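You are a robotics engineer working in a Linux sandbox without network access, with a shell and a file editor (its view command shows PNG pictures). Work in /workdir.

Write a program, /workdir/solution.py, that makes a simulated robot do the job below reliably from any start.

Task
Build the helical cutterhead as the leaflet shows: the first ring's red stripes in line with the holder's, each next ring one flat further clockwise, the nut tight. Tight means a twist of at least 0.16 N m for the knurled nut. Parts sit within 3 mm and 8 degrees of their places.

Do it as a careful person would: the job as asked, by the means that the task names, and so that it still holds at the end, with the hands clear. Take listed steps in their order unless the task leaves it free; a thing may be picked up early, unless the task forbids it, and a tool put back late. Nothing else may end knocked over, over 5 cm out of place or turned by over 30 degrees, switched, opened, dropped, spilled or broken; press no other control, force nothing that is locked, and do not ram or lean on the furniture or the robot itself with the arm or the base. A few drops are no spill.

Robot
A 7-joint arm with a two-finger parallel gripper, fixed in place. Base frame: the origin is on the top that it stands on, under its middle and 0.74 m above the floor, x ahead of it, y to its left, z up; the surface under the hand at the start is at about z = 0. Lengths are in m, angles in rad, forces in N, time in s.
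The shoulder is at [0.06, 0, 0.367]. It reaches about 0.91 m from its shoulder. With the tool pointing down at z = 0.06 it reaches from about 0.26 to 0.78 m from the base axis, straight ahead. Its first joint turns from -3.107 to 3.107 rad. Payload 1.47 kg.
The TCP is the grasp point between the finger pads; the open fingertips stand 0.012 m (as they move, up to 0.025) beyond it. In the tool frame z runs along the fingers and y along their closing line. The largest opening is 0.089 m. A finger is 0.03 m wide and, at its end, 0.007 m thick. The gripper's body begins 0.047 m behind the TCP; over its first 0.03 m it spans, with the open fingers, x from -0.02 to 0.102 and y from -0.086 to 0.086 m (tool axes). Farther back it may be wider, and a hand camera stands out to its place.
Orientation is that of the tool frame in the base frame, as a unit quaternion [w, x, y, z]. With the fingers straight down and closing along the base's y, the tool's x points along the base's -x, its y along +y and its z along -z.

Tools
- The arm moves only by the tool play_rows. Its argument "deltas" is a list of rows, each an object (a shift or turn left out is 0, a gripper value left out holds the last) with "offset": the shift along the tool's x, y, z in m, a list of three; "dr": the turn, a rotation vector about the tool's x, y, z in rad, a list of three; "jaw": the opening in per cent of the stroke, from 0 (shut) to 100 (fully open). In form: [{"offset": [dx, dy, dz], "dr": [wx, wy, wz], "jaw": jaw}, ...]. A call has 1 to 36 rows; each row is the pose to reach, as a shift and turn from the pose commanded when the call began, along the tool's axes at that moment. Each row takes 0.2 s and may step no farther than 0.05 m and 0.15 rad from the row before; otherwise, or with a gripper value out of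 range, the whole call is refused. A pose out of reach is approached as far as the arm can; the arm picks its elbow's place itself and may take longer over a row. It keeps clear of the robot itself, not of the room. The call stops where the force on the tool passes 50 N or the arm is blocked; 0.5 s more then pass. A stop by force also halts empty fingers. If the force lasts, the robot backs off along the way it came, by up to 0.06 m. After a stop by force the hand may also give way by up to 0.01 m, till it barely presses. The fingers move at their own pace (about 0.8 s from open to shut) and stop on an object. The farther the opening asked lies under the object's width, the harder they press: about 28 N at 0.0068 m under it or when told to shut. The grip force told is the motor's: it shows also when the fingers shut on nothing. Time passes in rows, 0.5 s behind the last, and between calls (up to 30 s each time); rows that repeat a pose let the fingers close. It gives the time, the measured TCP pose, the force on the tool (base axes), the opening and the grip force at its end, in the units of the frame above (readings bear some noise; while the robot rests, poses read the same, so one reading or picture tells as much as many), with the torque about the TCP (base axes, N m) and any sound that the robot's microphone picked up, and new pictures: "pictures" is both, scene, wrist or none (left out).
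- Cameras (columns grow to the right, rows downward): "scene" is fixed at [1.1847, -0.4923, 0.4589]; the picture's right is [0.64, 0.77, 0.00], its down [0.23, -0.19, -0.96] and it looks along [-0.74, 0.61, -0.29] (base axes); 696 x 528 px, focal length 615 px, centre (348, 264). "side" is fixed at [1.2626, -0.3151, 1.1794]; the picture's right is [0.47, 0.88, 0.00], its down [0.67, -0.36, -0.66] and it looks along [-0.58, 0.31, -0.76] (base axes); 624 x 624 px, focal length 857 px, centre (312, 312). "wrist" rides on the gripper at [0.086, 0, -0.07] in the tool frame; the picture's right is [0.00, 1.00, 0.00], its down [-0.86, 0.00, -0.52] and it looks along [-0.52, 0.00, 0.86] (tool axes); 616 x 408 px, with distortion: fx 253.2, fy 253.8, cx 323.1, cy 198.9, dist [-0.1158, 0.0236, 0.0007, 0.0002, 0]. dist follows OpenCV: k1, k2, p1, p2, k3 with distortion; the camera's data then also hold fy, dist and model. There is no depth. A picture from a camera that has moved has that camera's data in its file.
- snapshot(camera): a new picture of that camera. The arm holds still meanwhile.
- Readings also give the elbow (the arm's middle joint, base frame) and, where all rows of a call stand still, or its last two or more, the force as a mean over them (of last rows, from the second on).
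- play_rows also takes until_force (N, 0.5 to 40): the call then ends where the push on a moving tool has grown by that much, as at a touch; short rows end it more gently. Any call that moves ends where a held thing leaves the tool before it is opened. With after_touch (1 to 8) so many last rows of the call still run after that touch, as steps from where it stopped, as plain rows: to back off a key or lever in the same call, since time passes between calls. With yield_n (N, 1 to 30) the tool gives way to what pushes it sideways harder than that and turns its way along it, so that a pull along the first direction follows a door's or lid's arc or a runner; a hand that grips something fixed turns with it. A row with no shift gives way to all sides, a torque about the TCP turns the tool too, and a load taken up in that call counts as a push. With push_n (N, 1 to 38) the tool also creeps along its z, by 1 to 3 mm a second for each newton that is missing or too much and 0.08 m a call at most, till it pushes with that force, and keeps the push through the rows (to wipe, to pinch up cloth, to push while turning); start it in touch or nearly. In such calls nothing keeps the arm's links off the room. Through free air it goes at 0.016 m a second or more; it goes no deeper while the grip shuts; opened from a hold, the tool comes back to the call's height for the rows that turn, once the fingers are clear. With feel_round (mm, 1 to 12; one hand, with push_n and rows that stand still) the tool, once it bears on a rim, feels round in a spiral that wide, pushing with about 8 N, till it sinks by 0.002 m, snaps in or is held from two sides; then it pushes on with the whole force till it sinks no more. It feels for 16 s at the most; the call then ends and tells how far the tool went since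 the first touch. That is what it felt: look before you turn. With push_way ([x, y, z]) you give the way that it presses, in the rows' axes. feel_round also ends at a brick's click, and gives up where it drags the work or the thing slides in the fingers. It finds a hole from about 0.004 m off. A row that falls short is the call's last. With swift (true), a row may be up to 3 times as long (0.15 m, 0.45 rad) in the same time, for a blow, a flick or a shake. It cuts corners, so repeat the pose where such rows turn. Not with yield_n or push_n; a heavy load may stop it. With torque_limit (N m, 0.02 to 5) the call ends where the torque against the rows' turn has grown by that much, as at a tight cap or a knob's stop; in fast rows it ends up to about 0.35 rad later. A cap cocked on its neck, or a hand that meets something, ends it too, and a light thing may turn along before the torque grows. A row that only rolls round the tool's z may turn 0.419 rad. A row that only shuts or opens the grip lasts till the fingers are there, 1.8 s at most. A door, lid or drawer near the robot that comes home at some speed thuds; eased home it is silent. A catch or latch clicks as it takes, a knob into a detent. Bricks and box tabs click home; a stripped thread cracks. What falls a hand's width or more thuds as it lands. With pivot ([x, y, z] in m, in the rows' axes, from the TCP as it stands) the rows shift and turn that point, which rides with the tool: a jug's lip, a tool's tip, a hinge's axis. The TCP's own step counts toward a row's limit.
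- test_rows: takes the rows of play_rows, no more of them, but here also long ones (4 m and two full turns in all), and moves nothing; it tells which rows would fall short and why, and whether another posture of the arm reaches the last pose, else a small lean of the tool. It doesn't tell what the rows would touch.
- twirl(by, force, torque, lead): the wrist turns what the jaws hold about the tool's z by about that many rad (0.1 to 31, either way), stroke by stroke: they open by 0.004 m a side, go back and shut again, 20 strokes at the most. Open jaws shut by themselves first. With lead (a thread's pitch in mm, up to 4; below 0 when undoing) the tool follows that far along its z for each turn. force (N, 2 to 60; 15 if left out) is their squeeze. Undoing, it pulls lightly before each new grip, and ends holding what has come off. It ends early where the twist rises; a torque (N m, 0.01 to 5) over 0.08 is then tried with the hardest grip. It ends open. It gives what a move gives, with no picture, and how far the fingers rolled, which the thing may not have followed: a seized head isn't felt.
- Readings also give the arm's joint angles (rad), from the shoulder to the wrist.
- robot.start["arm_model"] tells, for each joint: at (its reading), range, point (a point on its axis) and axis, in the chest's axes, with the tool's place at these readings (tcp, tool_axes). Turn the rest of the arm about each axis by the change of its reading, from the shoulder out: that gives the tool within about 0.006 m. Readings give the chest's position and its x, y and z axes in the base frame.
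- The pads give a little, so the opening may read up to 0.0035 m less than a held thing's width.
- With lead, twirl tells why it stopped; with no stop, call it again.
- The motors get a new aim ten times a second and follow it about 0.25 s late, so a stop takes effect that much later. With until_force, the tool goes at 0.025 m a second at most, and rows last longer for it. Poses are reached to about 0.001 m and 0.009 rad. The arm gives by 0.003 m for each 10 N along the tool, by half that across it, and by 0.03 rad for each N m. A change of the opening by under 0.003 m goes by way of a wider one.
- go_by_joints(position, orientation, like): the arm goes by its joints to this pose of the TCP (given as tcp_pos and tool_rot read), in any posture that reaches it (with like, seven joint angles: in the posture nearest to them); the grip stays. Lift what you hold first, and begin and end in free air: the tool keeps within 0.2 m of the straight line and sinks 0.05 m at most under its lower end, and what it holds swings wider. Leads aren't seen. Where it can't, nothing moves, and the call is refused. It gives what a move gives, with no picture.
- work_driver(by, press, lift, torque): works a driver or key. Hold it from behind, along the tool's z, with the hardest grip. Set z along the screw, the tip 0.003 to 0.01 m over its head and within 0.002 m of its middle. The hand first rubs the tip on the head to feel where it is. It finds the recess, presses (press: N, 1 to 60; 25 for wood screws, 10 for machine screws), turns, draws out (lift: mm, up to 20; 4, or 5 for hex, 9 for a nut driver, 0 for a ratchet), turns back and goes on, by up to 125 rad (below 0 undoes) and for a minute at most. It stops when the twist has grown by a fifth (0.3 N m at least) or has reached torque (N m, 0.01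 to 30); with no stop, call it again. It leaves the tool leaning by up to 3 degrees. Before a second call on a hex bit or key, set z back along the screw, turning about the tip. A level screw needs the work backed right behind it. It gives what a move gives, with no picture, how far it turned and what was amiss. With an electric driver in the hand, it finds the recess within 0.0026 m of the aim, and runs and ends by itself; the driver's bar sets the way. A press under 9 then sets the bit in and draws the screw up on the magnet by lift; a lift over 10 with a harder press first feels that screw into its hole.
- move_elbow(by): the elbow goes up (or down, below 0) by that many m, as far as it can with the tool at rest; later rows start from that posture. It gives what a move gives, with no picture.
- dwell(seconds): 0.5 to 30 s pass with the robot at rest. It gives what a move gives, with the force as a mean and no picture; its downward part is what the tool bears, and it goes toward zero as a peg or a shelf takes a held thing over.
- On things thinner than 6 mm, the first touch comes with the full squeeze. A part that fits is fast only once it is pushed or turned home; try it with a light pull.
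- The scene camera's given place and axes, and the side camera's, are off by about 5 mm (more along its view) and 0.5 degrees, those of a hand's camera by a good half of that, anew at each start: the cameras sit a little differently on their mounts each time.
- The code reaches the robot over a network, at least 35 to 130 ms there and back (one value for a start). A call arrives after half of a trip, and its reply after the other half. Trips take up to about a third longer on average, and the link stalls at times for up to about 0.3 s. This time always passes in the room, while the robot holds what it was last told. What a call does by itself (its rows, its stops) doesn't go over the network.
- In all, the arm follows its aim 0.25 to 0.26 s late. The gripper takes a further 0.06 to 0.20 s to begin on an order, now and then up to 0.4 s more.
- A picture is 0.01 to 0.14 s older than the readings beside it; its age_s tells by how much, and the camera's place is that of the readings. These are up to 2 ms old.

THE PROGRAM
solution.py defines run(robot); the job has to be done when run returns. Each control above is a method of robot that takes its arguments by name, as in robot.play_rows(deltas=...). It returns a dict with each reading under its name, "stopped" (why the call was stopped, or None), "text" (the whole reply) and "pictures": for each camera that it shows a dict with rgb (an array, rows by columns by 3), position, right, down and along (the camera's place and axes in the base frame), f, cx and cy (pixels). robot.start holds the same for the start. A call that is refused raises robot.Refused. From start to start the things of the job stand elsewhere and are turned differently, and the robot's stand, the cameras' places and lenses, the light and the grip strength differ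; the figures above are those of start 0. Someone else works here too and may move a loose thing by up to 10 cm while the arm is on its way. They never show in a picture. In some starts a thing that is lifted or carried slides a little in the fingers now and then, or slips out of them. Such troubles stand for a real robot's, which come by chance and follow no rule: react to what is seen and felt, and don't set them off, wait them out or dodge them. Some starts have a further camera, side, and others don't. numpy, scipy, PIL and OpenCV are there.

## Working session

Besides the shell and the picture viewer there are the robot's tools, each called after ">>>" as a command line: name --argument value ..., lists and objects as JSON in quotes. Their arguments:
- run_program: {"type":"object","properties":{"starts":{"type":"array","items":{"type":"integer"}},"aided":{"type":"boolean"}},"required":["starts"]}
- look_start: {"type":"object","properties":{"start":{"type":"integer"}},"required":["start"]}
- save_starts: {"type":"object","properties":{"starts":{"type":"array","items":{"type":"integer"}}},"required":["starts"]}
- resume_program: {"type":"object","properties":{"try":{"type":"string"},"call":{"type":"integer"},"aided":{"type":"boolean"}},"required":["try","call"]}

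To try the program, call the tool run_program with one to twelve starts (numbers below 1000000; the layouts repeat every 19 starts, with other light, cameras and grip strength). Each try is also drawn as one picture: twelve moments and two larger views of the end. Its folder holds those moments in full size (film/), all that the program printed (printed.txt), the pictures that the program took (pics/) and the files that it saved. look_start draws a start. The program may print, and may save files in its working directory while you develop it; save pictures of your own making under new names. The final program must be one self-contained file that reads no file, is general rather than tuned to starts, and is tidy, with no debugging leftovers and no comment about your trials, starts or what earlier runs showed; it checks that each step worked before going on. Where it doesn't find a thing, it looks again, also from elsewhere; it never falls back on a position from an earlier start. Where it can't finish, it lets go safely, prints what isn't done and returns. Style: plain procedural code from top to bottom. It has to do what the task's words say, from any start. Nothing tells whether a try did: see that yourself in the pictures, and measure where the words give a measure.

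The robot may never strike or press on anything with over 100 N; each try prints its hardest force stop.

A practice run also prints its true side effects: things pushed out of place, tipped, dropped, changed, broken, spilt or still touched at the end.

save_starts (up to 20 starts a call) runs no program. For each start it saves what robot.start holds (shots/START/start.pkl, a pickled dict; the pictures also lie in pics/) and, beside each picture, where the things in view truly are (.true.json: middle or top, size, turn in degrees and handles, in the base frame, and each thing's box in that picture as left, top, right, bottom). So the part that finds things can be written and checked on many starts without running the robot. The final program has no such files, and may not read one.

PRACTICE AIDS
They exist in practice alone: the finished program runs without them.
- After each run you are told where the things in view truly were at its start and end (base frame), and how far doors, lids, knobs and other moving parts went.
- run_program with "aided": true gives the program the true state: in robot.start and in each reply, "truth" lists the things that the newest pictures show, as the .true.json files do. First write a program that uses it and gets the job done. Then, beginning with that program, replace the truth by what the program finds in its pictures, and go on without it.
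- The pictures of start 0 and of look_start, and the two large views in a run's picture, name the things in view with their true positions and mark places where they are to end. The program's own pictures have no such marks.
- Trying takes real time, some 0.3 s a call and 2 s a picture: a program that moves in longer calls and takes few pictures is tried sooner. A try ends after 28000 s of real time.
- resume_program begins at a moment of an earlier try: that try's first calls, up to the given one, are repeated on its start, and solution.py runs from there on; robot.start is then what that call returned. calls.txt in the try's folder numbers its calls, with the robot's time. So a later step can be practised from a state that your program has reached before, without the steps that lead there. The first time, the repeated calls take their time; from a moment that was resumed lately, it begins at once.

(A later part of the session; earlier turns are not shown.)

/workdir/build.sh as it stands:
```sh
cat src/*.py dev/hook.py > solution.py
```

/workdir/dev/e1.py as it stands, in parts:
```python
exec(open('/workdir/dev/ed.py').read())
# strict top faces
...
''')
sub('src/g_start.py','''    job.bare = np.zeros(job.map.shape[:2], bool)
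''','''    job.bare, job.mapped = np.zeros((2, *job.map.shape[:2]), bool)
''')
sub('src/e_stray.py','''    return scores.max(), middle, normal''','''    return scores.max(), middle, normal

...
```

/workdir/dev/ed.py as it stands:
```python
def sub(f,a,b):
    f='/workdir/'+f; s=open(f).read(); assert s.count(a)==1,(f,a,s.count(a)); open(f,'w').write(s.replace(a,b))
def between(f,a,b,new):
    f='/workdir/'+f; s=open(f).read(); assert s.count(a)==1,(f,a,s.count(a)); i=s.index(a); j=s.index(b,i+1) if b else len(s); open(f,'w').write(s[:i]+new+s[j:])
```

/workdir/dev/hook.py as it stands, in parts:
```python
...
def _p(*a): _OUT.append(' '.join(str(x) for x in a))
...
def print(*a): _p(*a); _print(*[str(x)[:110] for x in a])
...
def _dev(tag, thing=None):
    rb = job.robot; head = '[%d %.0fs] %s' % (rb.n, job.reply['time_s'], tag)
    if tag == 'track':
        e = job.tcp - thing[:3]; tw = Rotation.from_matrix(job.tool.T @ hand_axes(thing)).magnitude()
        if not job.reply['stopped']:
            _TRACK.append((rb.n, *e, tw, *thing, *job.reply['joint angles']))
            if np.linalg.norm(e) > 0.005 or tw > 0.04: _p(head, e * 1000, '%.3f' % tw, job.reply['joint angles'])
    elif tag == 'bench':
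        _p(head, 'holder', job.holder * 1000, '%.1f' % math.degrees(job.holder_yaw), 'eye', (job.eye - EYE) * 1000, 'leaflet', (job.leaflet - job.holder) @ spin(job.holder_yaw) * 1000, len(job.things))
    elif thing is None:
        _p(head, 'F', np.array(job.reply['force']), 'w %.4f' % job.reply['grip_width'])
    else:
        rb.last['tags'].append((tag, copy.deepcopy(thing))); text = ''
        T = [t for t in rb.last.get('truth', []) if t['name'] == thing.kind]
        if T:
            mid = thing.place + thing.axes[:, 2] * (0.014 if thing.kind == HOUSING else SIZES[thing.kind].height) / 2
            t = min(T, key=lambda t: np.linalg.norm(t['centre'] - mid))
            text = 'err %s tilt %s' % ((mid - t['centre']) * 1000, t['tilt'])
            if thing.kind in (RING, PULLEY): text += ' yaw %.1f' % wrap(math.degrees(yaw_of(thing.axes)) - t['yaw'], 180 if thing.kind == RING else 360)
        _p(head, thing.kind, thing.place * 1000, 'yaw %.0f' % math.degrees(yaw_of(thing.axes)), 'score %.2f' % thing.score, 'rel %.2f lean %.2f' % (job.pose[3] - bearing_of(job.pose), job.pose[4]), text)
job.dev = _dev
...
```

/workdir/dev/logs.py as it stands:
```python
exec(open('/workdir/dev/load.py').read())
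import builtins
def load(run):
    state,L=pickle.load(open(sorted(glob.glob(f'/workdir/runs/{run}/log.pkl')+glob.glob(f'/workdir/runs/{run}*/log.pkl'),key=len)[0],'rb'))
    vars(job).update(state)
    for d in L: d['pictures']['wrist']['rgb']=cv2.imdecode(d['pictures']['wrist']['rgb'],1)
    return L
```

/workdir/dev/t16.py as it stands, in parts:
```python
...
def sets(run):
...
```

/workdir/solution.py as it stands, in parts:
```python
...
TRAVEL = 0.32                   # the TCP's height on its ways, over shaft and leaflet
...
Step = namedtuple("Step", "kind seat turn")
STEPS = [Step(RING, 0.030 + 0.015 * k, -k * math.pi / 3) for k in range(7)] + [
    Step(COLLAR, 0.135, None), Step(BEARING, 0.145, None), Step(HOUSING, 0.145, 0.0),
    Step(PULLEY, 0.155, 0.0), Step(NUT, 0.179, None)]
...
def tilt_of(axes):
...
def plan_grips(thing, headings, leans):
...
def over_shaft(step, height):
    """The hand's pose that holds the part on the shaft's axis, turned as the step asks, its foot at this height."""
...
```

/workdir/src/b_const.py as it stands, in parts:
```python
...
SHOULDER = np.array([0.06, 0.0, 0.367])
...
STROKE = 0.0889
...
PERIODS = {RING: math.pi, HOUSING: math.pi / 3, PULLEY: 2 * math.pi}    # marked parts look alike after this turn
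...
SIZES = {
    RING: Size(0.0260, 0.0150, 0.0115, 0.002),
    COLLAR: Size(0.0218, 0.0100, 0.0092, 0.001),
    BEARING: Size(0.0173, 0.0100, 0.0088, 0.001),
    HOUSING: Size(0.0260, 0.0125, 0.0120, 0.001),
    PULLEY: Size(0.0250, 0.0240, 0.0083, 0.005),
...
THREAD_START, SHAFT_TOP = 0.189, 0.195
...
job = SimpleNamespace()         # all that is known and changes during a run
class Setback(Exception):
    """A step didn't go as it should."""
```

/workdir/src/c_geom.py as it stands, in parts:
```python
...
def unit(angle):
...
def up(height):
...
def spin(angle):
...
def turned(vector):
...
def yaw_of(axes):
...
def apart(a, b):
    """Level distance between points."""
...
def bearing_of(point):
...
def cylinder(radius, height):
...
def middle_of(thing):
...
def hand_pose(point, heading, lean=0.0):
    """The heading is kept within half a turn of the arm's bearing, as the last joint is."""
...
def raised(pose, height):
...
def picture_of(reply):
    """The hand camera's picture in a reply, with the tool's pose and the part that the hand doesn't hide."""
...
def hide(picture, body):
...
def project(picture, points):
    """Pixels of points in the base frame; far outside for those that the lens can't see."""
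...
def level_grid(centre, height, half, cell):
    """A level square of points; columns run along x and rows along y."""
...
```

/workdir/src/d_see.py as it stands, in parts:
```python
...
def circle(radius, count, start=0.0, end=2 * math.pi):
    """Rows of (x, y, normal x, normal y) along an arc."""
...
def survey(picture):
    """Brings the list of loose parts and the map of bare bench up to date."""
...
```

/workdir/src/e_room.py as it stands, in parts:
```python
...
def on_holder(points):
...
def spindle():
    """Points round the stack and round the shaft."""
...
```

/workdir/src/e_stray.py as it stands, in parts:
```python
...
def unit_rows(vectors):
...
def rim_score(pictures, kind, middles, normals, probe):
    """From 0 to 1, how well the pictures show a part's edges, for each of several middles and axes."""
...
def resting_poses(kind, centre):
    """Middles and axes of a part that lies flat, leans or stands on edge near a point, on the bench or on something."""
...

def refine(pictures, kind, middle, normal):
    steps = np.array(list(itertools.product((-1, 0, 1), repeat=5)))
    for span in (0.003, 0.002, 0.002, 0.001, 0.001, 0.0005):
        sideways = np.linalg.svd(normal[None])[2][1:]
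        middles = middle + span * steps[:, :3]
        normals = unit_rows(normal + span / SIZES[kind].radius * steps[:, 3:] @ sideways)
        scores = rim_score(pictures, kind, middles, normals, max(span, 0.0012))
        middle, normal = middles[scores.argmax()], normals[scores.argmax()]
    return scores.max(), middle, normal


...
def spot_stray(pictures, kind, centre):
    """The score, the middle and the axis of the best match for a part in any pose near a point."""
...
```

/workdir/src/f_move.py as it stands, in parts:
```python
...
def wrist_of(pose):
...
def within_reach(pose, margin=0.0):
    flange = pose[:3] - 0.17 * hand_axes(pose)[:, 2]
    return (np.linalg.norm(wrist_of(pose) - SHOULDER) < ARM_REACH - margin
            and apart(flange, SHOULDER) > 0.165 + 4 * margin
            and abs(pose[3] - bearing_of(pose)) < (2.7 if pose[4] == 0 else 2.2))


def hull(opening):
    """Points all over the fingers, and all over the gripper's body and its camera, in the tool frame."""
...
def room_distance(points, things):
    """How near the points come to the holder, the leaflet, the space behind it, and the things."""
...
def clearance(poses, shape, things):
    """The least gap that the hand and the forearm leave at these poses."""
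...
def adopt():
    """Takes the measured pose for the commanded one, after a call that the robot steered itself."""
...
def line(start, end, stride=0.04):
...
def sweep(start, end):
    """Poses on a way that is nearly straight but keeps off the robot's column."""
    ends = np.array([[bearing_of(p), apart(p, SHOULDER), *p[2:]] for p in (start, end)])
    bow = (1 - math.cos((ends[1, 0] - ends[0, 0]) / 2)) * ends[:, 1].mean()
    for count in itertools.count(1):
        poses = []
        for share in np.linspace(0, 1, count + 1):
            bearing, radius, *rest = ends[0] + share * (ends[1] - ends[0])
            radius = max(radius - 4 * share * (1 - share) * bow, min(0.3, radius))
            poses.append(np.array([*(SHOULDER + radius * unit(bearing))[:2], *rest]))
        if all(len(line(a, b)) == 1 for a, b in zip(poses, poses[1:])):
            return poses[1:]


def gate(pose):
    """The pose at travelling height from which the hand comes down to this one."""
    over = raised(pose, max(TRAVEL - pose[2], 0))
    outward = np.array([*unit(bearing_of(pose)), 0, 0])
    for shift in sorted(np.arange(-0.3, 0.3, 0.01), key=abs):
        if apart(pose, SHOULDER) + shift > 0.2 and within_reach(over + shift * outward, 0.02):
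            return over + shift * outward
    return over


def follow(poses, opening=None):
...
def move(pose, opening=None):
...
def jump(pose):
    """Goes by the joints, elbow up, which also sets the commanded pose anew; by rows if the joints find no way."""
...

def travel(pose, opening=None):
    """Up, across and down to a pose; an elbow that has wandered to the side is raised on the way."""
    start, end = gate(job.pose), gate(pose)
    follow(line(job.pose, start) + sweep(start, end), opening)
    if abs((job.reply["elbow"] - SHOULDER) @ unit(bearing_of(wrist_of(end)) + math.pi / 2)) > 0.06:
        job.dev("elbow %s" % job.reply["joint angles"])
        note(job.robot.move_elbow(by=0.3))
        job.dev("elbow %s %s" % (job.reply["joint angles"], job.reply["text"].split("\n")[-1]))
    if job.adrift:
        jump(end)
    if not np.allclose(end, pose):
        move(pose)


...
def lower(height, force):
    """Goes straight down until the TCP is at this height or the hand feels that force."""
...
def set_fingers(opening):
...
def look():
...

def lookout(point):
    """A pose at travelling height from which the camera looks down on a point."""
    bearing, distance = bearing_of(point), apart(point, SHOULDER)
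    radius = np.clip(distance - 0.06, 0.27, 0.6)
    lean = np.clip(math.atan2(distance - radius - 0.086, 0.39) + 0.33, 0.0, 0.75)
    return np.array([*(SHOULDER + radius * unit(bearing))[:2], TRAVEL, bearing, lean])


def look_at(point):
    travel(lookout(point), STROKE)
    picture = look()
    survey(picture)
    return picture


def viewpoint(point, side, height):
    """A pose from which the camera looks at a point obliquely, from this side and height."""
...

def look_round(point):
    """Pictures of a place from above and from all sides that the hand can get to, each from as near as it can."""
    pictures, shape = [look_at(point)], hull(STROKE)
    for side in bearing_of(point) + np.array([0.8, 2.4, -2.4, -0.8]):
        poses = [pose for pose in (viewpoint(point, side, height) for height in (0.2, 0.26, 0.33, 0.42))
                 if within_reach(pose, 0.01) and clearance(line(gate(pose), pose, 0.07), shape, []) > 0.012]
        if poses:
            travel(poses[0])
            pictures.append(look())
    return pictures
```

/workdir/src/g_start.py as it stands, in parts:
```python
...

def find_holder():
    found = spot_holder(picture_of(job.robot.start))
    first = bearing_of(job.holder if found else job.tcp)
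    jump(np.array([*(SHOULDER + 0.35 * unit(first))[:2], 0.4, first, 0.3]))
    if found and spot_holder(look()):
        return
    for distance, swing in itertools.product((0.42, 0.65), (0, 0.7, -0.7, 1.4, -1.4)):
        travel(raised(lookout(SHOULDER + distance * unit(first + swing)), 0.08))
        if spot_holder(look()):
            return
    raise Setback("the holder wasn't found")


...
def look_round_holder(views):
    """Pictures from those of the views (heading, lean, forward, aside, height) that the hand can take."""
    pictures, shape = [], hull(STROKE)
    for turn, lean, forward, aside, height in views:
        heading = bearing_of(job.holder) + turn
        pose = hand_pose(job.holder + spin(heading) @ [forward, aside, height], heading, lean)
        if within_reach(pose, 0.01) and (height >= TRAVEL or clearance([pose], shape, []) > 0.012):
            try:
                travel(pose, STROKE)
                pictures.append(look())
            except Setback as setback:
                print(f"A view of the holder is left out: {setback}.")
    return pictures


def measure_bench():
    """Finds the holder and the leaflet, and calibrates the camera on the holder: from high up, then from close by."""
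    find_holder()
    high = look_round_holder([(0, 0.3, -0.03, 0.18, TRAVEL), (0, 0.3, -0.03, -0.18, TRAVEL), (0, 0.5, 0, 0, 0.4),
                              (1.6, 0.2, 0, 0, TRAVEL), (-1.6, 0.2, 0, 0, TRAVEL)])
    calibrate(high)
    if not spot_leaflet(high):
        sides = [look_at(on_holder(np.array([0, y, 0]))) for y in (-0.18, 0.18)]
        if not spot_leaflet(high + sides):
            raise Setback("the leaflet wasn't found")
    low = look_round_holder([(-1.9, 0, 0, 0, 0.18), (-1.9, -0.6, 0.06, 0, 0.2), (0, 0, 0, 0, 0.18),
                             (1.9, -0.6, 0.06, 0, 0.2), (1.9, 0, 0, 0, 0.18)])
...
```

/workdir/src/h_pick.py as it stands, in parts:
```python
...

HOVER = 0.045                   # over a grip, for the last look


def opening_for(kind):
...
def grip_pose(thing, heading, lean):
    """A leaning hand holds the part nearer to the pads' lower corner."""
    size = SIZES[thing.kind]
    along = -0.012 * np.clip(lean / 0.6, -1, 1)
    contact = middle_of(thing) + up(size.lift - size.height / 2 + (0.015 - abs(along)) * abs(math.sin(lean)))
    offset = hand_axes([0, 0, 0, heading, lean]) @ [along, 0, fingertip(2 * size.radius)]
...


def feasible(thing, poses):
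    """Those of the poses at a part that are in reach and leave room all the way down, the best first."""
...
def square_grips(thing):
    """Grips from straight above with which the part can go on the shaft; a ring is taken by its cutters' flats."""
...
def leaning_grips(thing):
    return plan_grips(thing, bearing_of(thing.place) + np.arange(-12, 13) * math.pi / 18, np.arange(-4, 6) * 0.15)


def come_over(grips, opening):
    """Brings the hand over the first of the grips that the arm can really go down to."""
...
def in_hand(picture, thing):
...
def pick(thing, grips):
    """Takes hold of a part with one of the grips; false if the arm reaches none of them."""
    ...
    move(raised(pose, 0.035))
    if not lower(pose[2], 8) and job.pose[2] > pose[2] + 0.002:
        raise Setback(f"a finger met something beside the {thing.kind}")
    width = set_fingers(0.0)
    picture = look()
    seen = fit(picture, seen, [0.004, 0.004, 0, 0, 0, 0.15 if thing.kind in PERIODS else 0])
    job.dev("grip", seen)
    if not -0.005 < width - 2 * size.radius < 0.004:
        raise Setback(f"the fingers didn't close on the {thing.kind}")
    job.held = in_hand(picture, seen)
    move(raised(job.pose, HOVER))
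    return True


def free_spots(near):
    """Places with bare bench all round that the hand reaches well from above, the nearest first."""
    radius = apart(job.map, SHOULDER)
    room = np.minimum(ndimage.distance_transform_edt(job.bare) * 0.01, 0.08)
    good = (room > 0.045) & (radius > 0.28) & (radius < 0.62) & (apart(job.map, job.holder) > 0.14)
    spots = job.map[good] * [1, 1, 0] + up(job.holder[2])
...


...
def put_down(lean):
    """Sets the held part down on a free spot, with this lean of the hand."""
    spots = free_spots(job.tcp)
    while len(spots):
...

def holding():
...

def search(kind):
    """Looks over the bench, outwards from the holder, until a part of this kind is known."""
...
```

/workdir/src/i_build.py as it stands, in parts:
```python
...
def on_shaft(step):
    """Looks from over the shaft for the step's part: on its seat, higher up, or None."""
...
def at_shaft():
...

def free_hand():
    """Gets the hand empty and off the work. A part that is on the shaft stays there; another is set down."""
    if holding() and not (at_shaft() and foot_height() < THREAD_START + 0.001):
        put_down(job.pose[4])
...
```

```bash
cd /workdir && cat > dev/t23.py <<'EOF'
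exec(open('/workdir/dev/t16.py').read().split("if __name__")[0])
rng=np.random.default_rng(0); rows=[]
for run,n in [('019_start17',503),('019_start17',214),('019_start9',689),('019_start11',454),('019_start9',498),('019_start7',219)]:
    (n0,kind,place,t),ds=[s for s in sets(run) if s[0][0]==n][0]
    job.stack=ds[0]['stack']; job.things=[]; job.map=level_grid(SHOULDER, 0.012, 0.95, 0.01); job.bare,job.mapped=np.zeros((2,*job.map.shape[:2]),bool)
    P=[picture_of(d) for d in ds]; survey(P[0]); c=np.array(t['centre'])
    for p in P: hide(p,c-up(0.027)+cylinder(0.03,0.054) if 10<t['tilt']<170 else c-up(0.012)+cylinder(0.031,0.024))
    s,m,nn=spot_stray(P,kind,c); print(kind,s,(m-job.holder)@spin(job.holder_yaw),nn)
    row=[]
    for p in P:
        im=bgr(p.image*(0.6+0.4*p.free[...,None])); q=project(p,m); B=np.linalg.svd(nn[None])[2][1:]
        x,y=np.clip(q.astype(int),60,[556,348]); im=cv2.resize(im[y-60:y+60,x-60:x+60],(240,240))
        for h in (-.5,.5):
            for u in project(p,m+h*SIZES[kind].height*nn+circle(SIZES[kind].radius,24)[:,:2]@B): cv2.circle(im,tuple(((u-[x-60,y-60])*2).astype(int).tolist()),1,(0,255,0),-1)
        row.append(im)
    rows.append(np.hstack((row+[row[0]*0]*5)[:5]))
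cv2.imwrite('view/show.png',np.vstack(rows))
EOF
python3 dev/t23.py
```

```text
cutter ring 0.5708724474052034 [-0.0384  0.0395  0.0165] [-0.0041  0.9926  0.1213]
knurled nut 0.5743875532351952 [-0.0515 -0.0345  0.0086] [-0.0812 -0.0613  0.9948]
cutter ring 0.6131361719209198 [-0.0138 -0.0233  0.0187] [-0.538  -0.4123  0.7352]
cutter ring 0.6240322660947557 [-0.0176  0.0244  0.0075] [-0.2247 -0.0448  0.9734]
end collar 0.5970204869906108 [-0.0093  0.0222  0.0208] [-0.8552  0.5045  0.1187]
knurled nut 0.6507564040849794 [ 0.0718 -0.1413  0.0097] [ 0.4086  0.8929 -0.1891]
```

View /workdir/view/show.png

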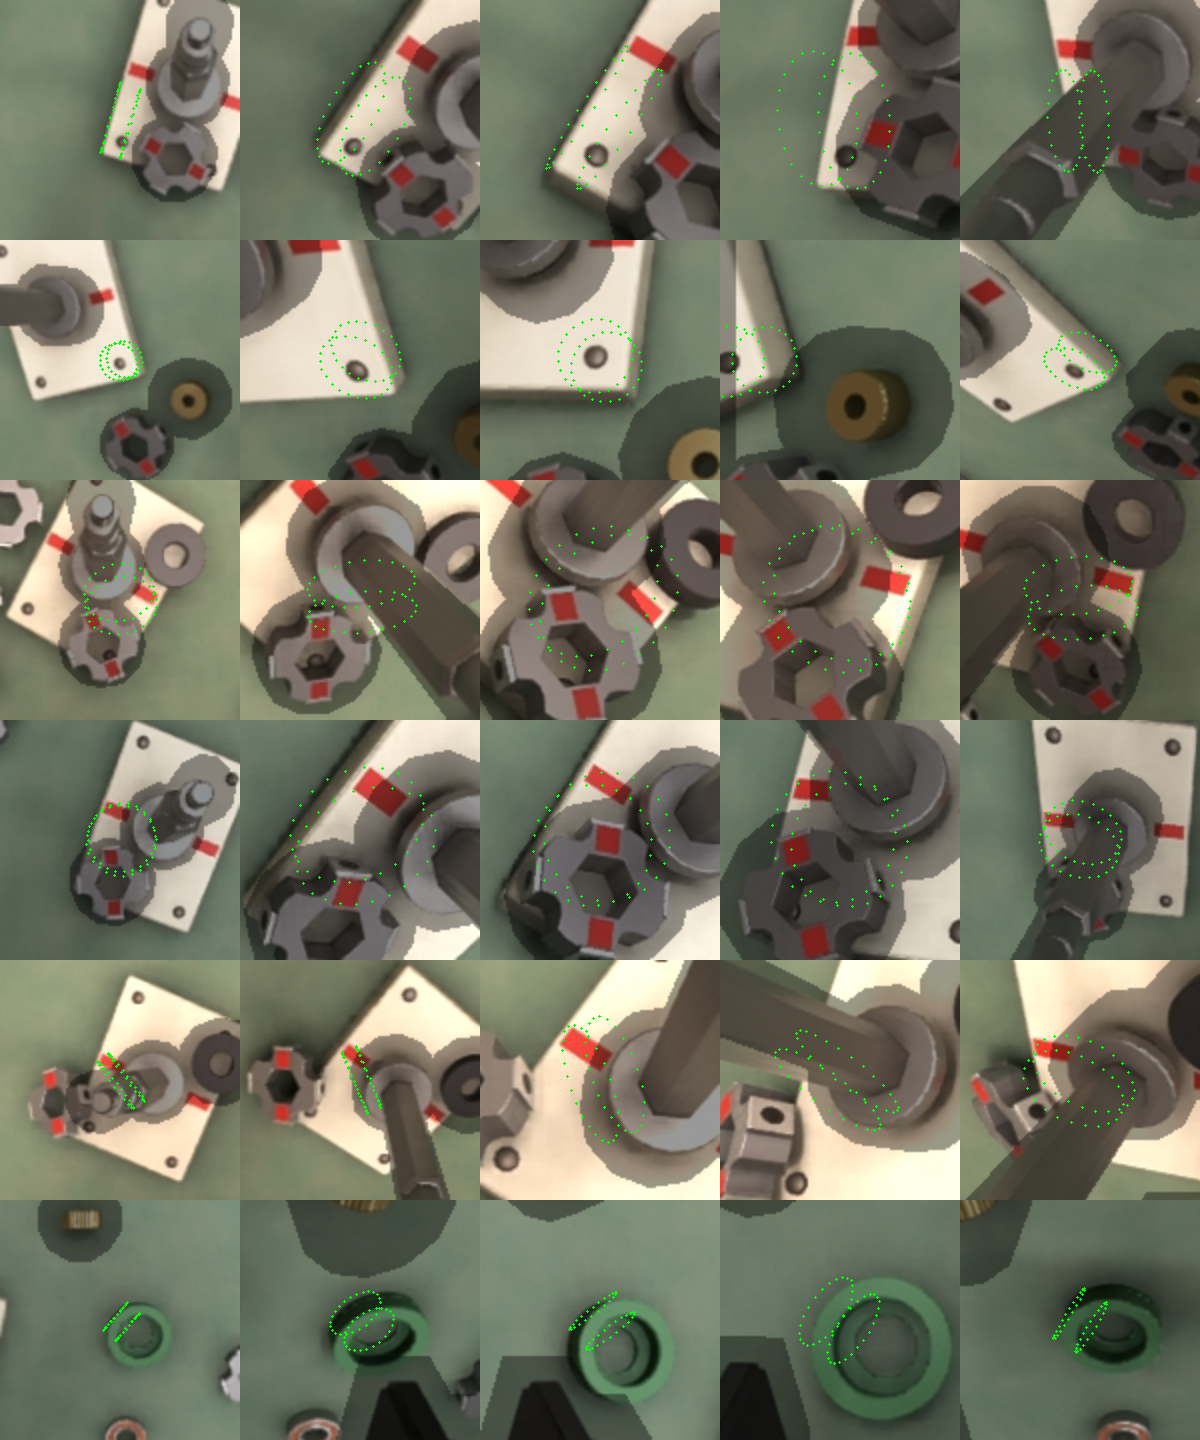

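```bash
cd /workdir && cat > dev/e2.py <<'EOF'
exec(open('/workdir/dev/ed.py').read())
between('src/e_stray.py','''def refine(''',None,'''def posed(kind, middle, normal, score):
    axes = spin(math.atan2(normal[1], normal[0])) @ turned([0, math.acos(np.clip(normal[2], -1, 1)), 0])
    return SimpleNamespace(kind=kind, place=middle - normal * SIZES[kind].height / 2, axes=axes, score=score)


def refine(pictures, kind, middle, normal):
    steps = np.array(list(itertools.product((-1, 0, 1), repeat=5)))
    for span in (0.003, 0.002, 0.002, 0.001, 0.001, 0.0005):
        sideways = np.linalg.svd(normal[None])[2][1:]
        middles = middle + span * steps[:, :3]
        normals = unit_rows(normal + span / SIZES[kind].radius * steps[:, 3:] @ sideways)
        scores = rim_score(pictures, kind, middles, normals, max(span, 0.0012))
        middle, normal = middles[scores.argmax()], normals[scores.argmax()]
    return posed(kind, middle, normal, scores.max())


def body_of(thing):
    return thing.place + cylinder(SIZES[thing.kind].radius, SIZES[thing.kind].height) @ thing.axes.T


def well_seen():
    """The loose parts that leave no doubt that they stand on the bench."""
    return [thing for thing in job.things if thing.score > 0.84 and apart(thing.place, job.trouble) > 0.02]


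def spot_stray(pictures, kind, centre):
    """The best match for a part in any pose near a point, clear of the bench and the holder; or None."""
    known = [thing.place + 1.12 * (body_of(thing) - thing.place) for thing in well_seen() if apart(thing.place, centre) < 0.15]
    for picture, body in itertools.product(pictures, spindle() + known):
        hide(picture, body)
    guesses = []
    for middles, normals in resting_poses(kind, centre):
        scores = rim_score(pictures, kind, middles, normals, 0.0025)
        guesses.append((scores.max(), middles[scores.argmax()], normals[scores.argmax()]))
    guesses.sort(key=lambda guess: -guess[0])
    strays = [refine(pictures, kind, middle, normal) for _, middle, normal in guesses[:16]]
    strays = [stray for stray in strays if stray.score > 0.5
              and min(room_distance(body_of(stray), []), body_of(stray)[:, 2].min()) > -0.007]
    return max(strays, key=lambda stray: stray.score, default=None)


def suspects():
    """Places where a part may lie unrecognised: that of the last trouble, patches that aren't bare bench, the plate."""
    odd = job.mapped & ~job.bare
    for thing in well_seen():
        odd &= apart(job.map, thing.place) > SIZES[thing.kind].radius + 0.015
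    labels, count = ndimage.label(odd, np.ones((3, 3)))
    patches = [job.map[labels == label] for label in range(1, count + 1)]
    places = [job.trouble] + [patch.mean(axis=0) for patch in patches if 3 <= len(patch) <= 80]
    places += [on_holder(np.array([x, y, 0])) for x in (-0.045, 0.045) for y in (-0.03, 0.03)]
    return sorted((place * [1, 1, 0] for place in places), key=lambda place: apart(place, job.trouble))
''')
# posture
sub('src/f_move.py','''            and abs(pose[3] - bearing_of(pose)) < (2.7 if pose[4] == 0 else 2.2))''',
'''            and abs(pose[3] - bearing_of(pose)) < (2.7 if pose[4] == 0 else 2.2 if pose[4] < 0.8 else 0.35))''')
sub('src/f_move.py','''            radius = max(radius - 4 * share * (1 - share) * bow, min(0.3, radius))''',
'''            radius = max(radius - 4 * share * (1 - share) * bow, min(0.3 + 0.2 * max(rest[-1], 0), radius))''')
sub('src/f_move.py','''        if apart(pose, SHOULDER) + shift > 0.2 and within_reach(over + shift * outward, 0.02):
            return over + shift * outward
''','''        moved = over + shift * outward
        unfolded = apart(pose, SHOULDER) + shift > 0.2 and np.linalg.norm(wrist_of(moved) - SHOULDER) > 0.21
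        if unfolded and within_reach(moved, 0.02):
            return moved
''')
sub('src/f_move.py','''def travel(pose, opening=None):
    """Up, across and down to a pose; an elbow that has wandered to the side is raised on the way."""
''','''def untangle():
    """Sets the posture anew, high over the bench, if the shoulder or the wrist has rolled over."""
    joints = job.reply["joint angles"]
    if abs(joints[2]) < 1.5 and abs(joints[4]) < 2.0:
        return
    job.dev("tangled %s" % joints)
    start, bearing = gate(job.pose), bearing_of(job.pose)
    high = np.array([*(SHOULDER + 0.42 * unit(bearing))[:2], 0.42, bearing, 0.3])
    try:
        follow(line(job.pose, start) + sweep(start, high))
    except Setback:
        if job.tcp[2] < SHAFT_TOP:
            raise
    jump(high)
    job.dev("untangled %s" % job.reply["joint angles"])


def travel(pose, opening=None):
    """Up, across and down to a pose; an elbow that has wandered to the side is raised on the way."""
    untangle()
''')
between('src/f_move.py','def look_round(point):',None,'''def look_round(point):
    """Pictures of a place from all sides that the hand can get to, each from as near as it can, and from above."""
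    pictures, shape = [], hull(STROKE)
    for side in bearing_of(point) + np.array([0.8, 2.4, -2.4, -0.8]):
        poses = [pose for pose in (viewpoint(point, side, height) for height in (0.2, 0.26, 0.33, 0.42))
                 if within_reach(pose, 0.01) and clearance(line(gate(pose), pose, 0.07), shape, []) > 0.012]
        pictures += pictures_from(poses[:1])
    return pictures + [look_at(point)]
''')
sub('src/f_move.py','''def lookout(point):''','''def pictures_from(poses):
    pictures = []
    for pose in poses:
        try:
            travel(pose, STROKE)
            pictures.append(look())
        except Setback as setback:
            print(f"A view is left out: {setback}.")
    return pictures


def lookout(point):''')
between('src/g_start.py','''    pictures, shape = [], hull(STROKE)
    for turn, lean''','''def measure_bench''','''    poses = []
    for turn, lean, forward, aside, height in views:
        heading = bearing_of(job.holder) + turn
        poses.append(hand_pose(job.holder + spin(heading) @ [forward, aside, height], heading, lean))
    return pictures_from(pose for pose in poses if within_reach(pose, 0.01)
                         and (pose[2] - job.holder[2] > SHAFT_TOP + 0.1 or clearance([pose], hull(STROKE), []) > 0.012))


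''')
sub('src/g_start.py','''    adopt()


def find_holder''','''    job.trouble, job.misses = job.tcp, 0
    adopt()


def find_holder''')
# picking
sub('src/h_pick.py','''    size = SIZES[thing.kind]
    pose = come_over(grips, opening_for(thing.kind))
''','''    size, job.trouble = SIZES[thing.kind], thing.place
    pose = come_over(grips, opening_for(thing.kind))
''')
sub('src/h_pick.py','''    job.held = in_hand(picture, seen)
    move(raised(job.pose, HOVER))
    return True
''','''    job.held, job.misses = in_hand(picture, seen), 0
    move(raised(job.pose, HOVER))
    return True


def close_on(part, height):
    """Goes down to this height, or to a touch, and grips a part whose pose is known."""
    lower(height, 8)
    set_fingers(0.0)
    job.held = in_hand(job, part)
    if not holding():
        raise Setback(f"the fingers didn't close on the {part.kind}")
''')
sub('src/i_build.py','''    lower(pose[2], 8)
    set_fingers(0.0)
    job.held = in_hand(job, part)
    if not holding():
        raise Setback(f"the fingers didn't close on the {part.kind}")
''','''    close_on(part, pose[2])
''')
sub('src/h_pick.py','''def free_spots(near):
    """Places with bare bench all round that the hand reaches well from above, the nearest first."""''','''def free_spots(near, lean):
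    """Places with bare bench all round that the hand reaches well, with this lean and from above; the nearest first."""''')
sub('src/h_pick.py','(radius > 0.28) &','(radius > 0.28 + 0.2 * max(lean, 0)) &')
sub('src/h_pick.py','free_spots(job.tcp)','free_spots(job.tcp, lean)')
between('src/h_pick.py','def search(kind):',None,'''
# ---------------------------------------------------------------- setting up a part that has fallen badly

def find_stray(kind, places):
    """Looks round the places in turn until it is sure of a part of this kind; else gives the best match."""
    strays = []
    while places and not any(stray.score > 0.7 for stray in strays):
        place, places = places[0], [other for other in places if apart(other, places[0]) > 0.04]
        if can_look_at(place):
            strays += filter(None, [spot_stray(look_round(place), kind, place)])
            job.dev("looked %s %s" % (place * 1000, [round(stray.score, 2) for stray in strays]))
    return max(strays, key=lambda stray: stray.score, default=None)


def righting(stray, grip):
    """The lean that brings a part, held with this grip, nearest to upright, and the tilt that is then left."""
    top = stray.axes[:, 2]
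    tilt = math.pi if top[2] < -0.9 else math.atan2(top @ unit(grip[3]), top[2])
    lean = np.clip(grip[4] + tilt, -0.6, 0.97)
    return lean, abs(grip[4] + tilt - lean)


def righting_grips(stray):
    """Grips across a part whose closing line is level; first those after which it can fall upright."""
    headings = yaw_of(stray.axes) + np.arange(0, 2 * math.pi, math.pi / 12 if abs(stray.axes[2, 2]) > 0.98 else math.pi)
    for height in (0.003, 0.006, 0.009):
        grips = feasible(stray, [raised(grip_pose(stray, heading, lean), height) for heading in headings for lean in LEANS])
        if grips:
            return sorted(grips, key=lambda grip: max(round(righting(stray, grip)[1], 1), 0.6))
    return []


def rescue(kind):
    """Looks for a part that stands on edge, leans, or lies upside down or on something, and stands it on a free spot.

    A part that lies upside down goes on edge first.
    """
    stray, top = find_stray(kind, suspects()[:12]), up(1)
    for _ in range(6):
        if stray is None:
            return
        job.dev("stray", stray)
        stray = posed(kind, middle_of(stray), stray.axes[:, 2] * np.sign(stray.axes[:, 2] @ top), stray.score)
        job.things = [thing for thing in job.things if apart(thing.place, middle_of(stray)) > 0.02]
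        grip = come_over(righting_grips(stray), opening_for(kind))
        if grip is None:
            raise Setback(f"the fallen {kind} can't be reached")
        close_on(stray, grip[2])
        move(raised(job.pose, HOVER))
        travel(lookout(job.tcp))
        held, job.trouble = job.held, put_down(righting(stray, grip)[0])
        top = job.tool @ held.axes[:, 2]
        look_at(job.trouble)
        if any(thing.kind == kind and thing.score > 0.8 and apart(thing.place, job.trouble) < 0.06 for thing in job.things):
            return
        stray = find_stray(kind, suspects()[:3])
        if stray is not None and abs(stray.axes[2, 2]) > 0.9:
            top = up(-1)


# ---------------------------------------------------------------- fetching

def search(kind):
    """Looks over the bench, outwards from the holder, until a part of this kind is known; false if none is."""
    places = [on_holder(np.array([x, y, 0.0])) for y in (0.0, -0.24, 0.2) for x in (0.0, 0.26, -0.26, 0.52, -0.52)]
    for place in sorted(filter(can_look_at, places), key=lambda place: apart(place, job.holder)):
        if not known(kind):
            look_at(place)
    return bool(known(kind))


def known(kind):
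    return [thing for thing in job.things if thing.kind == kind]


def choose(kind):
    """The part of this kind to take next: one that has room for the fingers, and near the shaft before that grows thick."""
    things = sorted(known(kind), key=lambda thing: apart(thing.place, job.holder))
    if not things:
        raise Setback(f"no {kind} was found")
    return next((thing for thing in things if square_grips(thing)), things[0])


def fetch(kind):
    """Ends with a part of this kind held from straight above; one that can't be taken so is first moved."""
    job.misses += 1
    if job.misses % 3 == 0 or not search(kind):
        rescue(kind)
    place = choose(kind).place
    for _ in range(4):
        look_at(place)
        thing = min(known(kind), key=lambda thing: apart(thing.place, place), default=None)
        if thing is None or apart(thing.place, place) > 0.12:
            raise Setback(f"the {kind} isn't where it was seen")
        job.dev("hover", thing)
        if pick(thing, square_grips(thing)):
            return
        if not pick(thing, leaning_grips(thing)):
            raise Setback(f"the {kind} can't be reached")
        place = put_down(job.pose[4])
    raise Setback(f"the {kind} can't be taken from above")
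''')
sub('src/h_pick.py','''np.arange(-4, 6) * 0.15)''','''LEANS)''')
sub('src/h_pick.py','''HOVER = 0.045                   # over a grip, for the last look
''','''HOVER = 0.045                   # over a grip, for the last look
LEANS = np.arange(-4, 6) * 0.15
''')
sub('src/f_move.py','''def look_at(point):''','''def can_look_at(point):
    return (apart(point, SHOULDER) < 1.0 and abs(bearing_of(point)) < 2.3
            and clearance([lookout(point)], hull(STROKE), []) > 0)


def look_at(point):''')
sub('src/i_build.py','''    free_hand()
    part = on_shaft(step) if at_shaft() else None
''','''    if job.held is not None:
        job.trouble = job.tcp
    free_hand()
    part = on_shaft(step) if at_shaft() else None
''')
EOF
python3 dev/e2.py && cat > dev/t22.py <<'EOF'
exec(open('/workdir/dev/t16.py').read().split("if __name__")[0])
rng=np.random.default_rng(0)
for run in sys.argv[1:]:
    for (n0,kind,place,t),ds in sets(run):
        if kind not in PERIODS and (t['tilt']<5 or t['tilt']>175) and t['centre'][2]<0.01: continue
        job.stack=ds[0]['stack']; job.things=[]; job.map=level_grid(SHOULDER, 0.012, 0.95, 0.01); job.bare,job.mapped=np.zeros((2,*job.map.shape[:2]),bool)
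        P=[picture_of(d) for d in ds]; t0=time.time(); survey(P[0])
        c=np.array(t['centre']); centre=c+[*rng.uniform(-.03,.03,2),0]; job.trouble=c
        s=spot_stray(P,kind,centre); t1=time.time()
        ok=s and np.linalg.norm(middle_of(s)-c)<0.005 and abs(math.degrees(math.acos(abs(s.axes[2,2])))-min(t['tilt'],180-t['tilt']))<10
        for p in P: hide(p,c-up(0.027)+cylinder(0.03,0.054) if 10<t['tilt']<170 else c-up(0.012)+cylinder(0.031,0.024))
        s2=spot_stray(P,kind,centre); G=[]
        if s:
            job.things=[x for x in job.things if apart(x.place,c)>0.02]; t2=time.time()
            s=posed(kind,middle_of(s),s.axes[:,2]*np.sign(s.axes[2,2]),s.score); G=righting_grips(s)
        print(run[4:].ljust(8),n0,kind[-7:].ljust(7),'z%2.0f t%3d'%(c[2]*1000,t['tilt']),len(P),'| %.2f'%s.score if s else None,'' if ok else 'WRONG','| absent',s2 and '%.2f hd %.2f'%(s2.score,apart(s2.place,job.holder)),'| hd %.2f'%apart(c,job.holder),'grips',len(G),G and 'rel %.2f lean %.2f -> %.2f left %.2f'%(G[0][3]-bearing_of(G[0]),G[0][4],*righting(s,G[0])),'%.1f %.1f'%(t1-t0,time.time()-t2),flush=True)
EOF
(python3 dev/t22.py 019_start1 019_start7 019_start17 > /tmp/a.txt & python3 dev/t22.py 019_start9 019_start11 > /tmp/b.txt; wait); cat /tmp/a.txt /tmp/b.txt
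```

```text
start1   59 er ring z26 t 90 5 | 0.72  | absent None | hd 0.22 grips 10 rel -0.01 lean 0.00 -> 0.97 left 0.60 5.2 0.0
start1   85 er ring z 8 t180 5 | 0.74  | absent None | hd 0.22 grips 162 rel 0.10 lean 0.00 -> -0.05 left 0.00 5.6 0.2
start1   130 housing z26 t 90 5 | 0.81  | absent None | hd 0.30 grips 10 rel -0.01 lean 0.45 -> -0.60 left 0.50 4.6 0.0
start1   159 housing z 7 t180 5 | 0.77  | absent None | hd 0.31 grips 170 rel -0.06 lean 0.00 -> 0.01 left 0.00 4.6 0.2
start1   279  collar z22 t 90 5 | 0.86  | absent 0.56 hd 0.23 | hd 0.33 grips 20 rel 1.50 lean 0.00 -> 0.97 left 0.60 5.4 0.0
start1   370 bearing z18 t 90 3 | 0.70  | absent None | hd 0.27 grips 11 rel -2.50 lean 0.00 -> 0.97 left 0.54 3.4 0.0
start7   59 er ring z25 t 90 5 | 0.72  | absent None | hd 0.30 grips 10 rel -0.01 lean 0.45 -> -0.60 left 0.50 4.7 0.0
start7   85 er ring z 8 t180 5 | 0.73  | absent None | hd 0.27 grips 164 rel -0.11 lean 0.00 -> 0.03 left 0.00 5.0 0.2
start7   131 housing z26 t 90 5 | 0.78  | absent None | hd 0.18 grips 9 rel 0.29 lean 0.45 -> -0.60 left 0.50 4.7 0.0
start7   158 housing z 7 t180 5 | 0.75  | absent None | hd 0.17 grips 152 rel 0.12 lean 0.00 -> 0.02 left 0.00 5.2 0.2
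start7   219 led nut z15 t 90 5 | 0.88  | absent 0.64 hd 0.17 | hd 0.17 grips 9 rel 0.02 lean 0.30 -> -0.60 left 0.64 4.8 0.0
start7   291  collar z22 t 90 5 | 0.84  | absent None | hd 0.35 grips 11 rel 0.90 lean 0.00 -> 0.97 left 0.60 4.8 0.0
start17  59 er ring z26 t 90 5 | 0.72  | absent None | hd 0.22 grips 10 rel -0.01 lean 0.45 -> -0.60 left 0.50 4.4 0.0
start17  85 er ring z 8 t180 5 | 0.74  | absent None | hd 0.26 grips 174 rel -0.04 lean 0.00 -> 0.05 left 0.00 4.3 0.2
start17  131 housing z26 t 90 5 | 0.78  | absent None | hd 0.14 grips 10 rel 0.00 lean 0.45 -> -0.60 left 0.50 4.3 0.0
start17  158 housing z 7 t180 5 | 0.76  | absent None | hd 0.16 grips 148 rel -0.13 lean 0.00 -> 0.03 left 0.00 4.4 0.2
start17  264  collar z22 t 90 1 | 0.61 WRONG | absent 0.51 hd 0.27 | hd 0.35 grips 10 rel 0.02 lean 0.45 -> -0.60 left 0.52 1.2 0.0
start17  328 bearing z17 t 90 5 | 0.75  | absent None | hd 0.15 grips 10 rel -0.30 lean 0.30 -> -0.60 left 0.64 4.3 0.0
start17  503 er ring z24 t  0 5 | 0.69  | absent None | hd 0.05 grips 4 rel 2.18 lean -0.60 -> -0.60 left 0.00 4.3 0.1
start17  535 er ring z24 t  0 5 | 0.68  | absent None | hd 0.05 grips 2 rel -0.14 lean 0.75 -> 0.73 left 0.00 4.4 0.1
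start9   60 er ring z26 t 90 5 | 0.73  | absent None | hd 0.23 grips 10 rel -0.00 lean 0.45 -> -0.60 left 0.50 4.9 0.0
start9   86 er ring z 8 t180 5 | 0.75  | absent None | hd 0.26 grips 168 rel 0.10 lean 0.00 -> 0.06 left 0.00 5.2 0.2
start9   135 housing z26 t 90 3 | 0.76  | absent None | hd 0.18 grips 11 rel -0.60 lean 0.00 -> 0.97 left 0.58 3.2 0.0
start9   157 housing z 7 t180 3 | 0.71  | absent None | hd 0.18 grips 165 rel -0.00 lean 0.00 -> -0.02 left 0.00 3.7 0.2
start9   198  pulley z25 t 90 5 | 0.56  | absent None | hd 0.36 grips 10 rel -0.00 lean 0.45 -> -0.60 left 0.50 4.7 0.0
start9   224  pulley z12 t180 5 | 0.79  | absent None | hd 0.38 grips 167 rel -0.08 lean 0.00 -> 0.02 left 0.00 4.8 0.2
start9   333  collar z22 t 90 5 | 0.82  | absent None | hd 0.18 grips 19 rel 1.22 lean 0.00 -> 0.97 left 0.60 4.8 0.0
start9   406 bearing z18 t 90 5 | 0.74  | absent 0.57 hd 0.37 | hd 0.27 grips 11 rel 0.64 lean 0.00 -> 0.97 left 0.60 5.4 0.0
start9   468 er ring z18 t 26 5 | 0.74  | absent 0.52 hd 0.04 | hd 0.07 grips 3 rel 1.03 lean -0.15 -> 0.33 left 0.00 5.2 0.0
start9   498  collar z21 t180 5 | 0.83  | absent None | hd 0.05 grips 17 rel -1.15 lean -0.30 -> -0.29 left 0.00 5.2 0.1
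start9   529 er ring z18 t154 5 | 0.74  | absent 0.60 hd 0.04 | hd 0.09 grips 9 rel -1.01 lean 0.15 -> 0.63 left 0.00 4.6 0.0
start9   571 er ring z 8 t180 5 | 0.73  | absent 0.60 hd 0.04 | hd 0.08 grips 2 rel -1.36 lean 0.60 -> 0.61 left 0.00 4.4 0.1
start9   603 er ring z17 t 22 5 | 0.75  | absent 0.53 hd 0.05 | hd 0.08 grips 2 rel 0.92 lean 0.75 -> 0.35 left 0.00 4.9 0.0
start9   636 er ring z 8 t180 5 | 0.74 WRONG | absent 0.75 hd 0.08 | hd 0.10 grips 12 rel 0.52 lean 0.00 -> -0.07 left 0.00 4.6 0.1
start9   689 er ring z24 t  0 5 | 0.67  | absent None | hd 0.05 grips 2 rel 0.18 lean 0.75 -> 0.65 left 0.00 4.9 0.1
start9   741 er ring z24 t  0 5 | 0.68  | absent None | hd 0.05 grips 2 rel -0.15 lean 0.75 -> 0.63 left 0.00 4.7 0.1
start11  59 er ring z26 t 90 5 | 0.73  | absent None | hd 0.26 grips 10 rel 0.02 lean 0.00 -> 0.97 left 0.60 4.0 0.0
start11  85 er ring z 8 t180 5 | 0.76  | absent None | hd 0.30 grips 162 rel -0.11 lean 0.00 -> 0.07 left 0.00 4.2 0.2
start11  131 housing z26 t 90 5 | 0.83  | absent None | hd 0.19 grips 19 rel 1.50 lean 0.00 -> 0.97 left 0.57 4.3 0.0
start11  163 housing z 7 t180 5 | 0.76  | absent None | hd 0.28 grips 169 rel 0.05 lean 0.00 -> 0.03 left 0.00 3.9 0.2
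start11  222 led nut z15 t 90 5 | 0.88  | absent 0.63 hd 0.27 | hd 0.17 grips 10 rel 2.54 lean 0.00 -> 0.97 left 0.57 4.1 0.0
start11  300  collar z22 t 90 3 | 0.79  | absent None | hd 0.33 grips 11 rel 0.61 lean 0.00 -> 0.97 left 0.60 2.5 0.0
start11  367 bearing z18 t 90 5 | 0.76  | absent None | hd 0.14 grips 10 rel -0.30 lean 0.45 -> -0.60 left 0.52 4.1 0.0
start11  426 er ring z 8 t180 4 | 0.75  | absent None | hd 0.16 grips 8 rel -2.17 lean 0.00 -> 0.08 left 0.00 3.0 0.1
start11  454 er ring z24 t  0 5 | 0.69  | absent None | hd 0.05 grips 8 rel 2.19 lean -0.30 -> -0.26 left 0.00 4.2 0.1
start11  487 er ring z25 t 90 3 | 0.71  | absent 0.55 hd 0.05 | hd 0.13 grips 11 rel -2.55 lean 0.00 -> 0.97 left 0.60 2.8 0.0
start11  560 er ring z 8 t180 5 | 0.76  | absent None | hd 0.13 grips 148 rel -0.09 lean 0.00 -> 0.01 left 0.00 4.1 0.2
start11  613 er ring z39 t  0 5 | 0.70 WRONG | absent 0.70 hd 0.13 | hd 0.05 grips 11 rel 0.56 lean 0.00 -> 0.97 left 0.60 4.2 0.0
```

```bash
cd /workdir && cat > dev/sab.py <<'EOF'


# ---- deliberate mishaps
def _grab(thing, heading, lean):
    pose = come_over(plan_grips(thing, heading, [lean]), opening_for(thing.kind))
    if pose is None: raise Setback('no grip')
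    job.things = [t for t in job.things if apart(t.place, thing.place) > 0.025]
    close_on(thing, pose[2]); move(raised(job.pose, HOVER)); travel(lookout(job.tcp))
def _setdown(lean):
    held = job.held; job.trouble = put_down(lean)
    return SimpleNamespace(kind=held.kind, place=job.tcp - up(HOVER) + job.tool @ held.place, axes=job.tool @ held.axes)
_slide_on = slide_on; _done = {}
def slide_on(step):
    k = STEPS.index(step); kind = step.kind
    if k not in (1, 7, 8, 9, 10, 11) or k in _done: return _slide_on(step)
    _done[k] = 1
    rng = np.random.default_rng(int(abs(job.holder[0]) * 1e6) + k)
    mode = rng.choice(['edge', 'flip', 'drop', 'drop'] if kind in PERIODS else ['edge', 'drop'])
    _p('SABOTAGE', kind, mode)
    if mode == 'drop':
        start = job.pose.copy(); goal = over_shaft(Step(kind, 0, None), TRAVEL)
        p = start + (goal - start) * (1 - min(rng.uniform(0.045, 0.075) / apart(start, goal), 1)); p[2] = TRAVEL
        travel(p); set_fingers(opening_for(kind)); set_fingers(0.0)
    else:
        spot = put_down(0.0); look_at(spot)
        thing = min(job.things, key=lambda t: apart(t.place, spot))
        _grab(thing, bearing_of(spot) + np.arange(-8, 9) * 0.25, -0.6)
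        part = _setdown(0.97)
        if mode == 'flip':
            s = find_stray(kind, [job.trouble])
            if s is not None and abs(s.axes[2, 2]) < 0.3:
                part.place = part.place + middle_of(s) - middle_of(part); n = part.axes[:, 2]
                _grab(part, [math.atan2(n[1], n[0]) + math.pi], 0.0); _setdown(0.9)
    raise Setback('sabotage')
EOF
python3 - <<'EOF'
exec(open('/workdir/dev/ed.py').read())
sub('dev/hook.py',"""            mid = thing.place + thing.axes[:, 2] * (0.014""","""            text = ''
            mid = thing.place + thing.axes[:, 2] * (0.014""")
sub('dev/hook.py',"""'score %.2f' % thing.score,""","""'score %.2f' % thing.score, 'tl %.0f' % math.degrees(tilt_of(thing.axes)),""")
EOF
cat src/*.py dev/hook.py dev/sab.py > solution.py && python3 -c "import solution" && python3 -m pyflakes solution.py 2>&1 | head
```

```text
python3.13: No module named pyflakes
```

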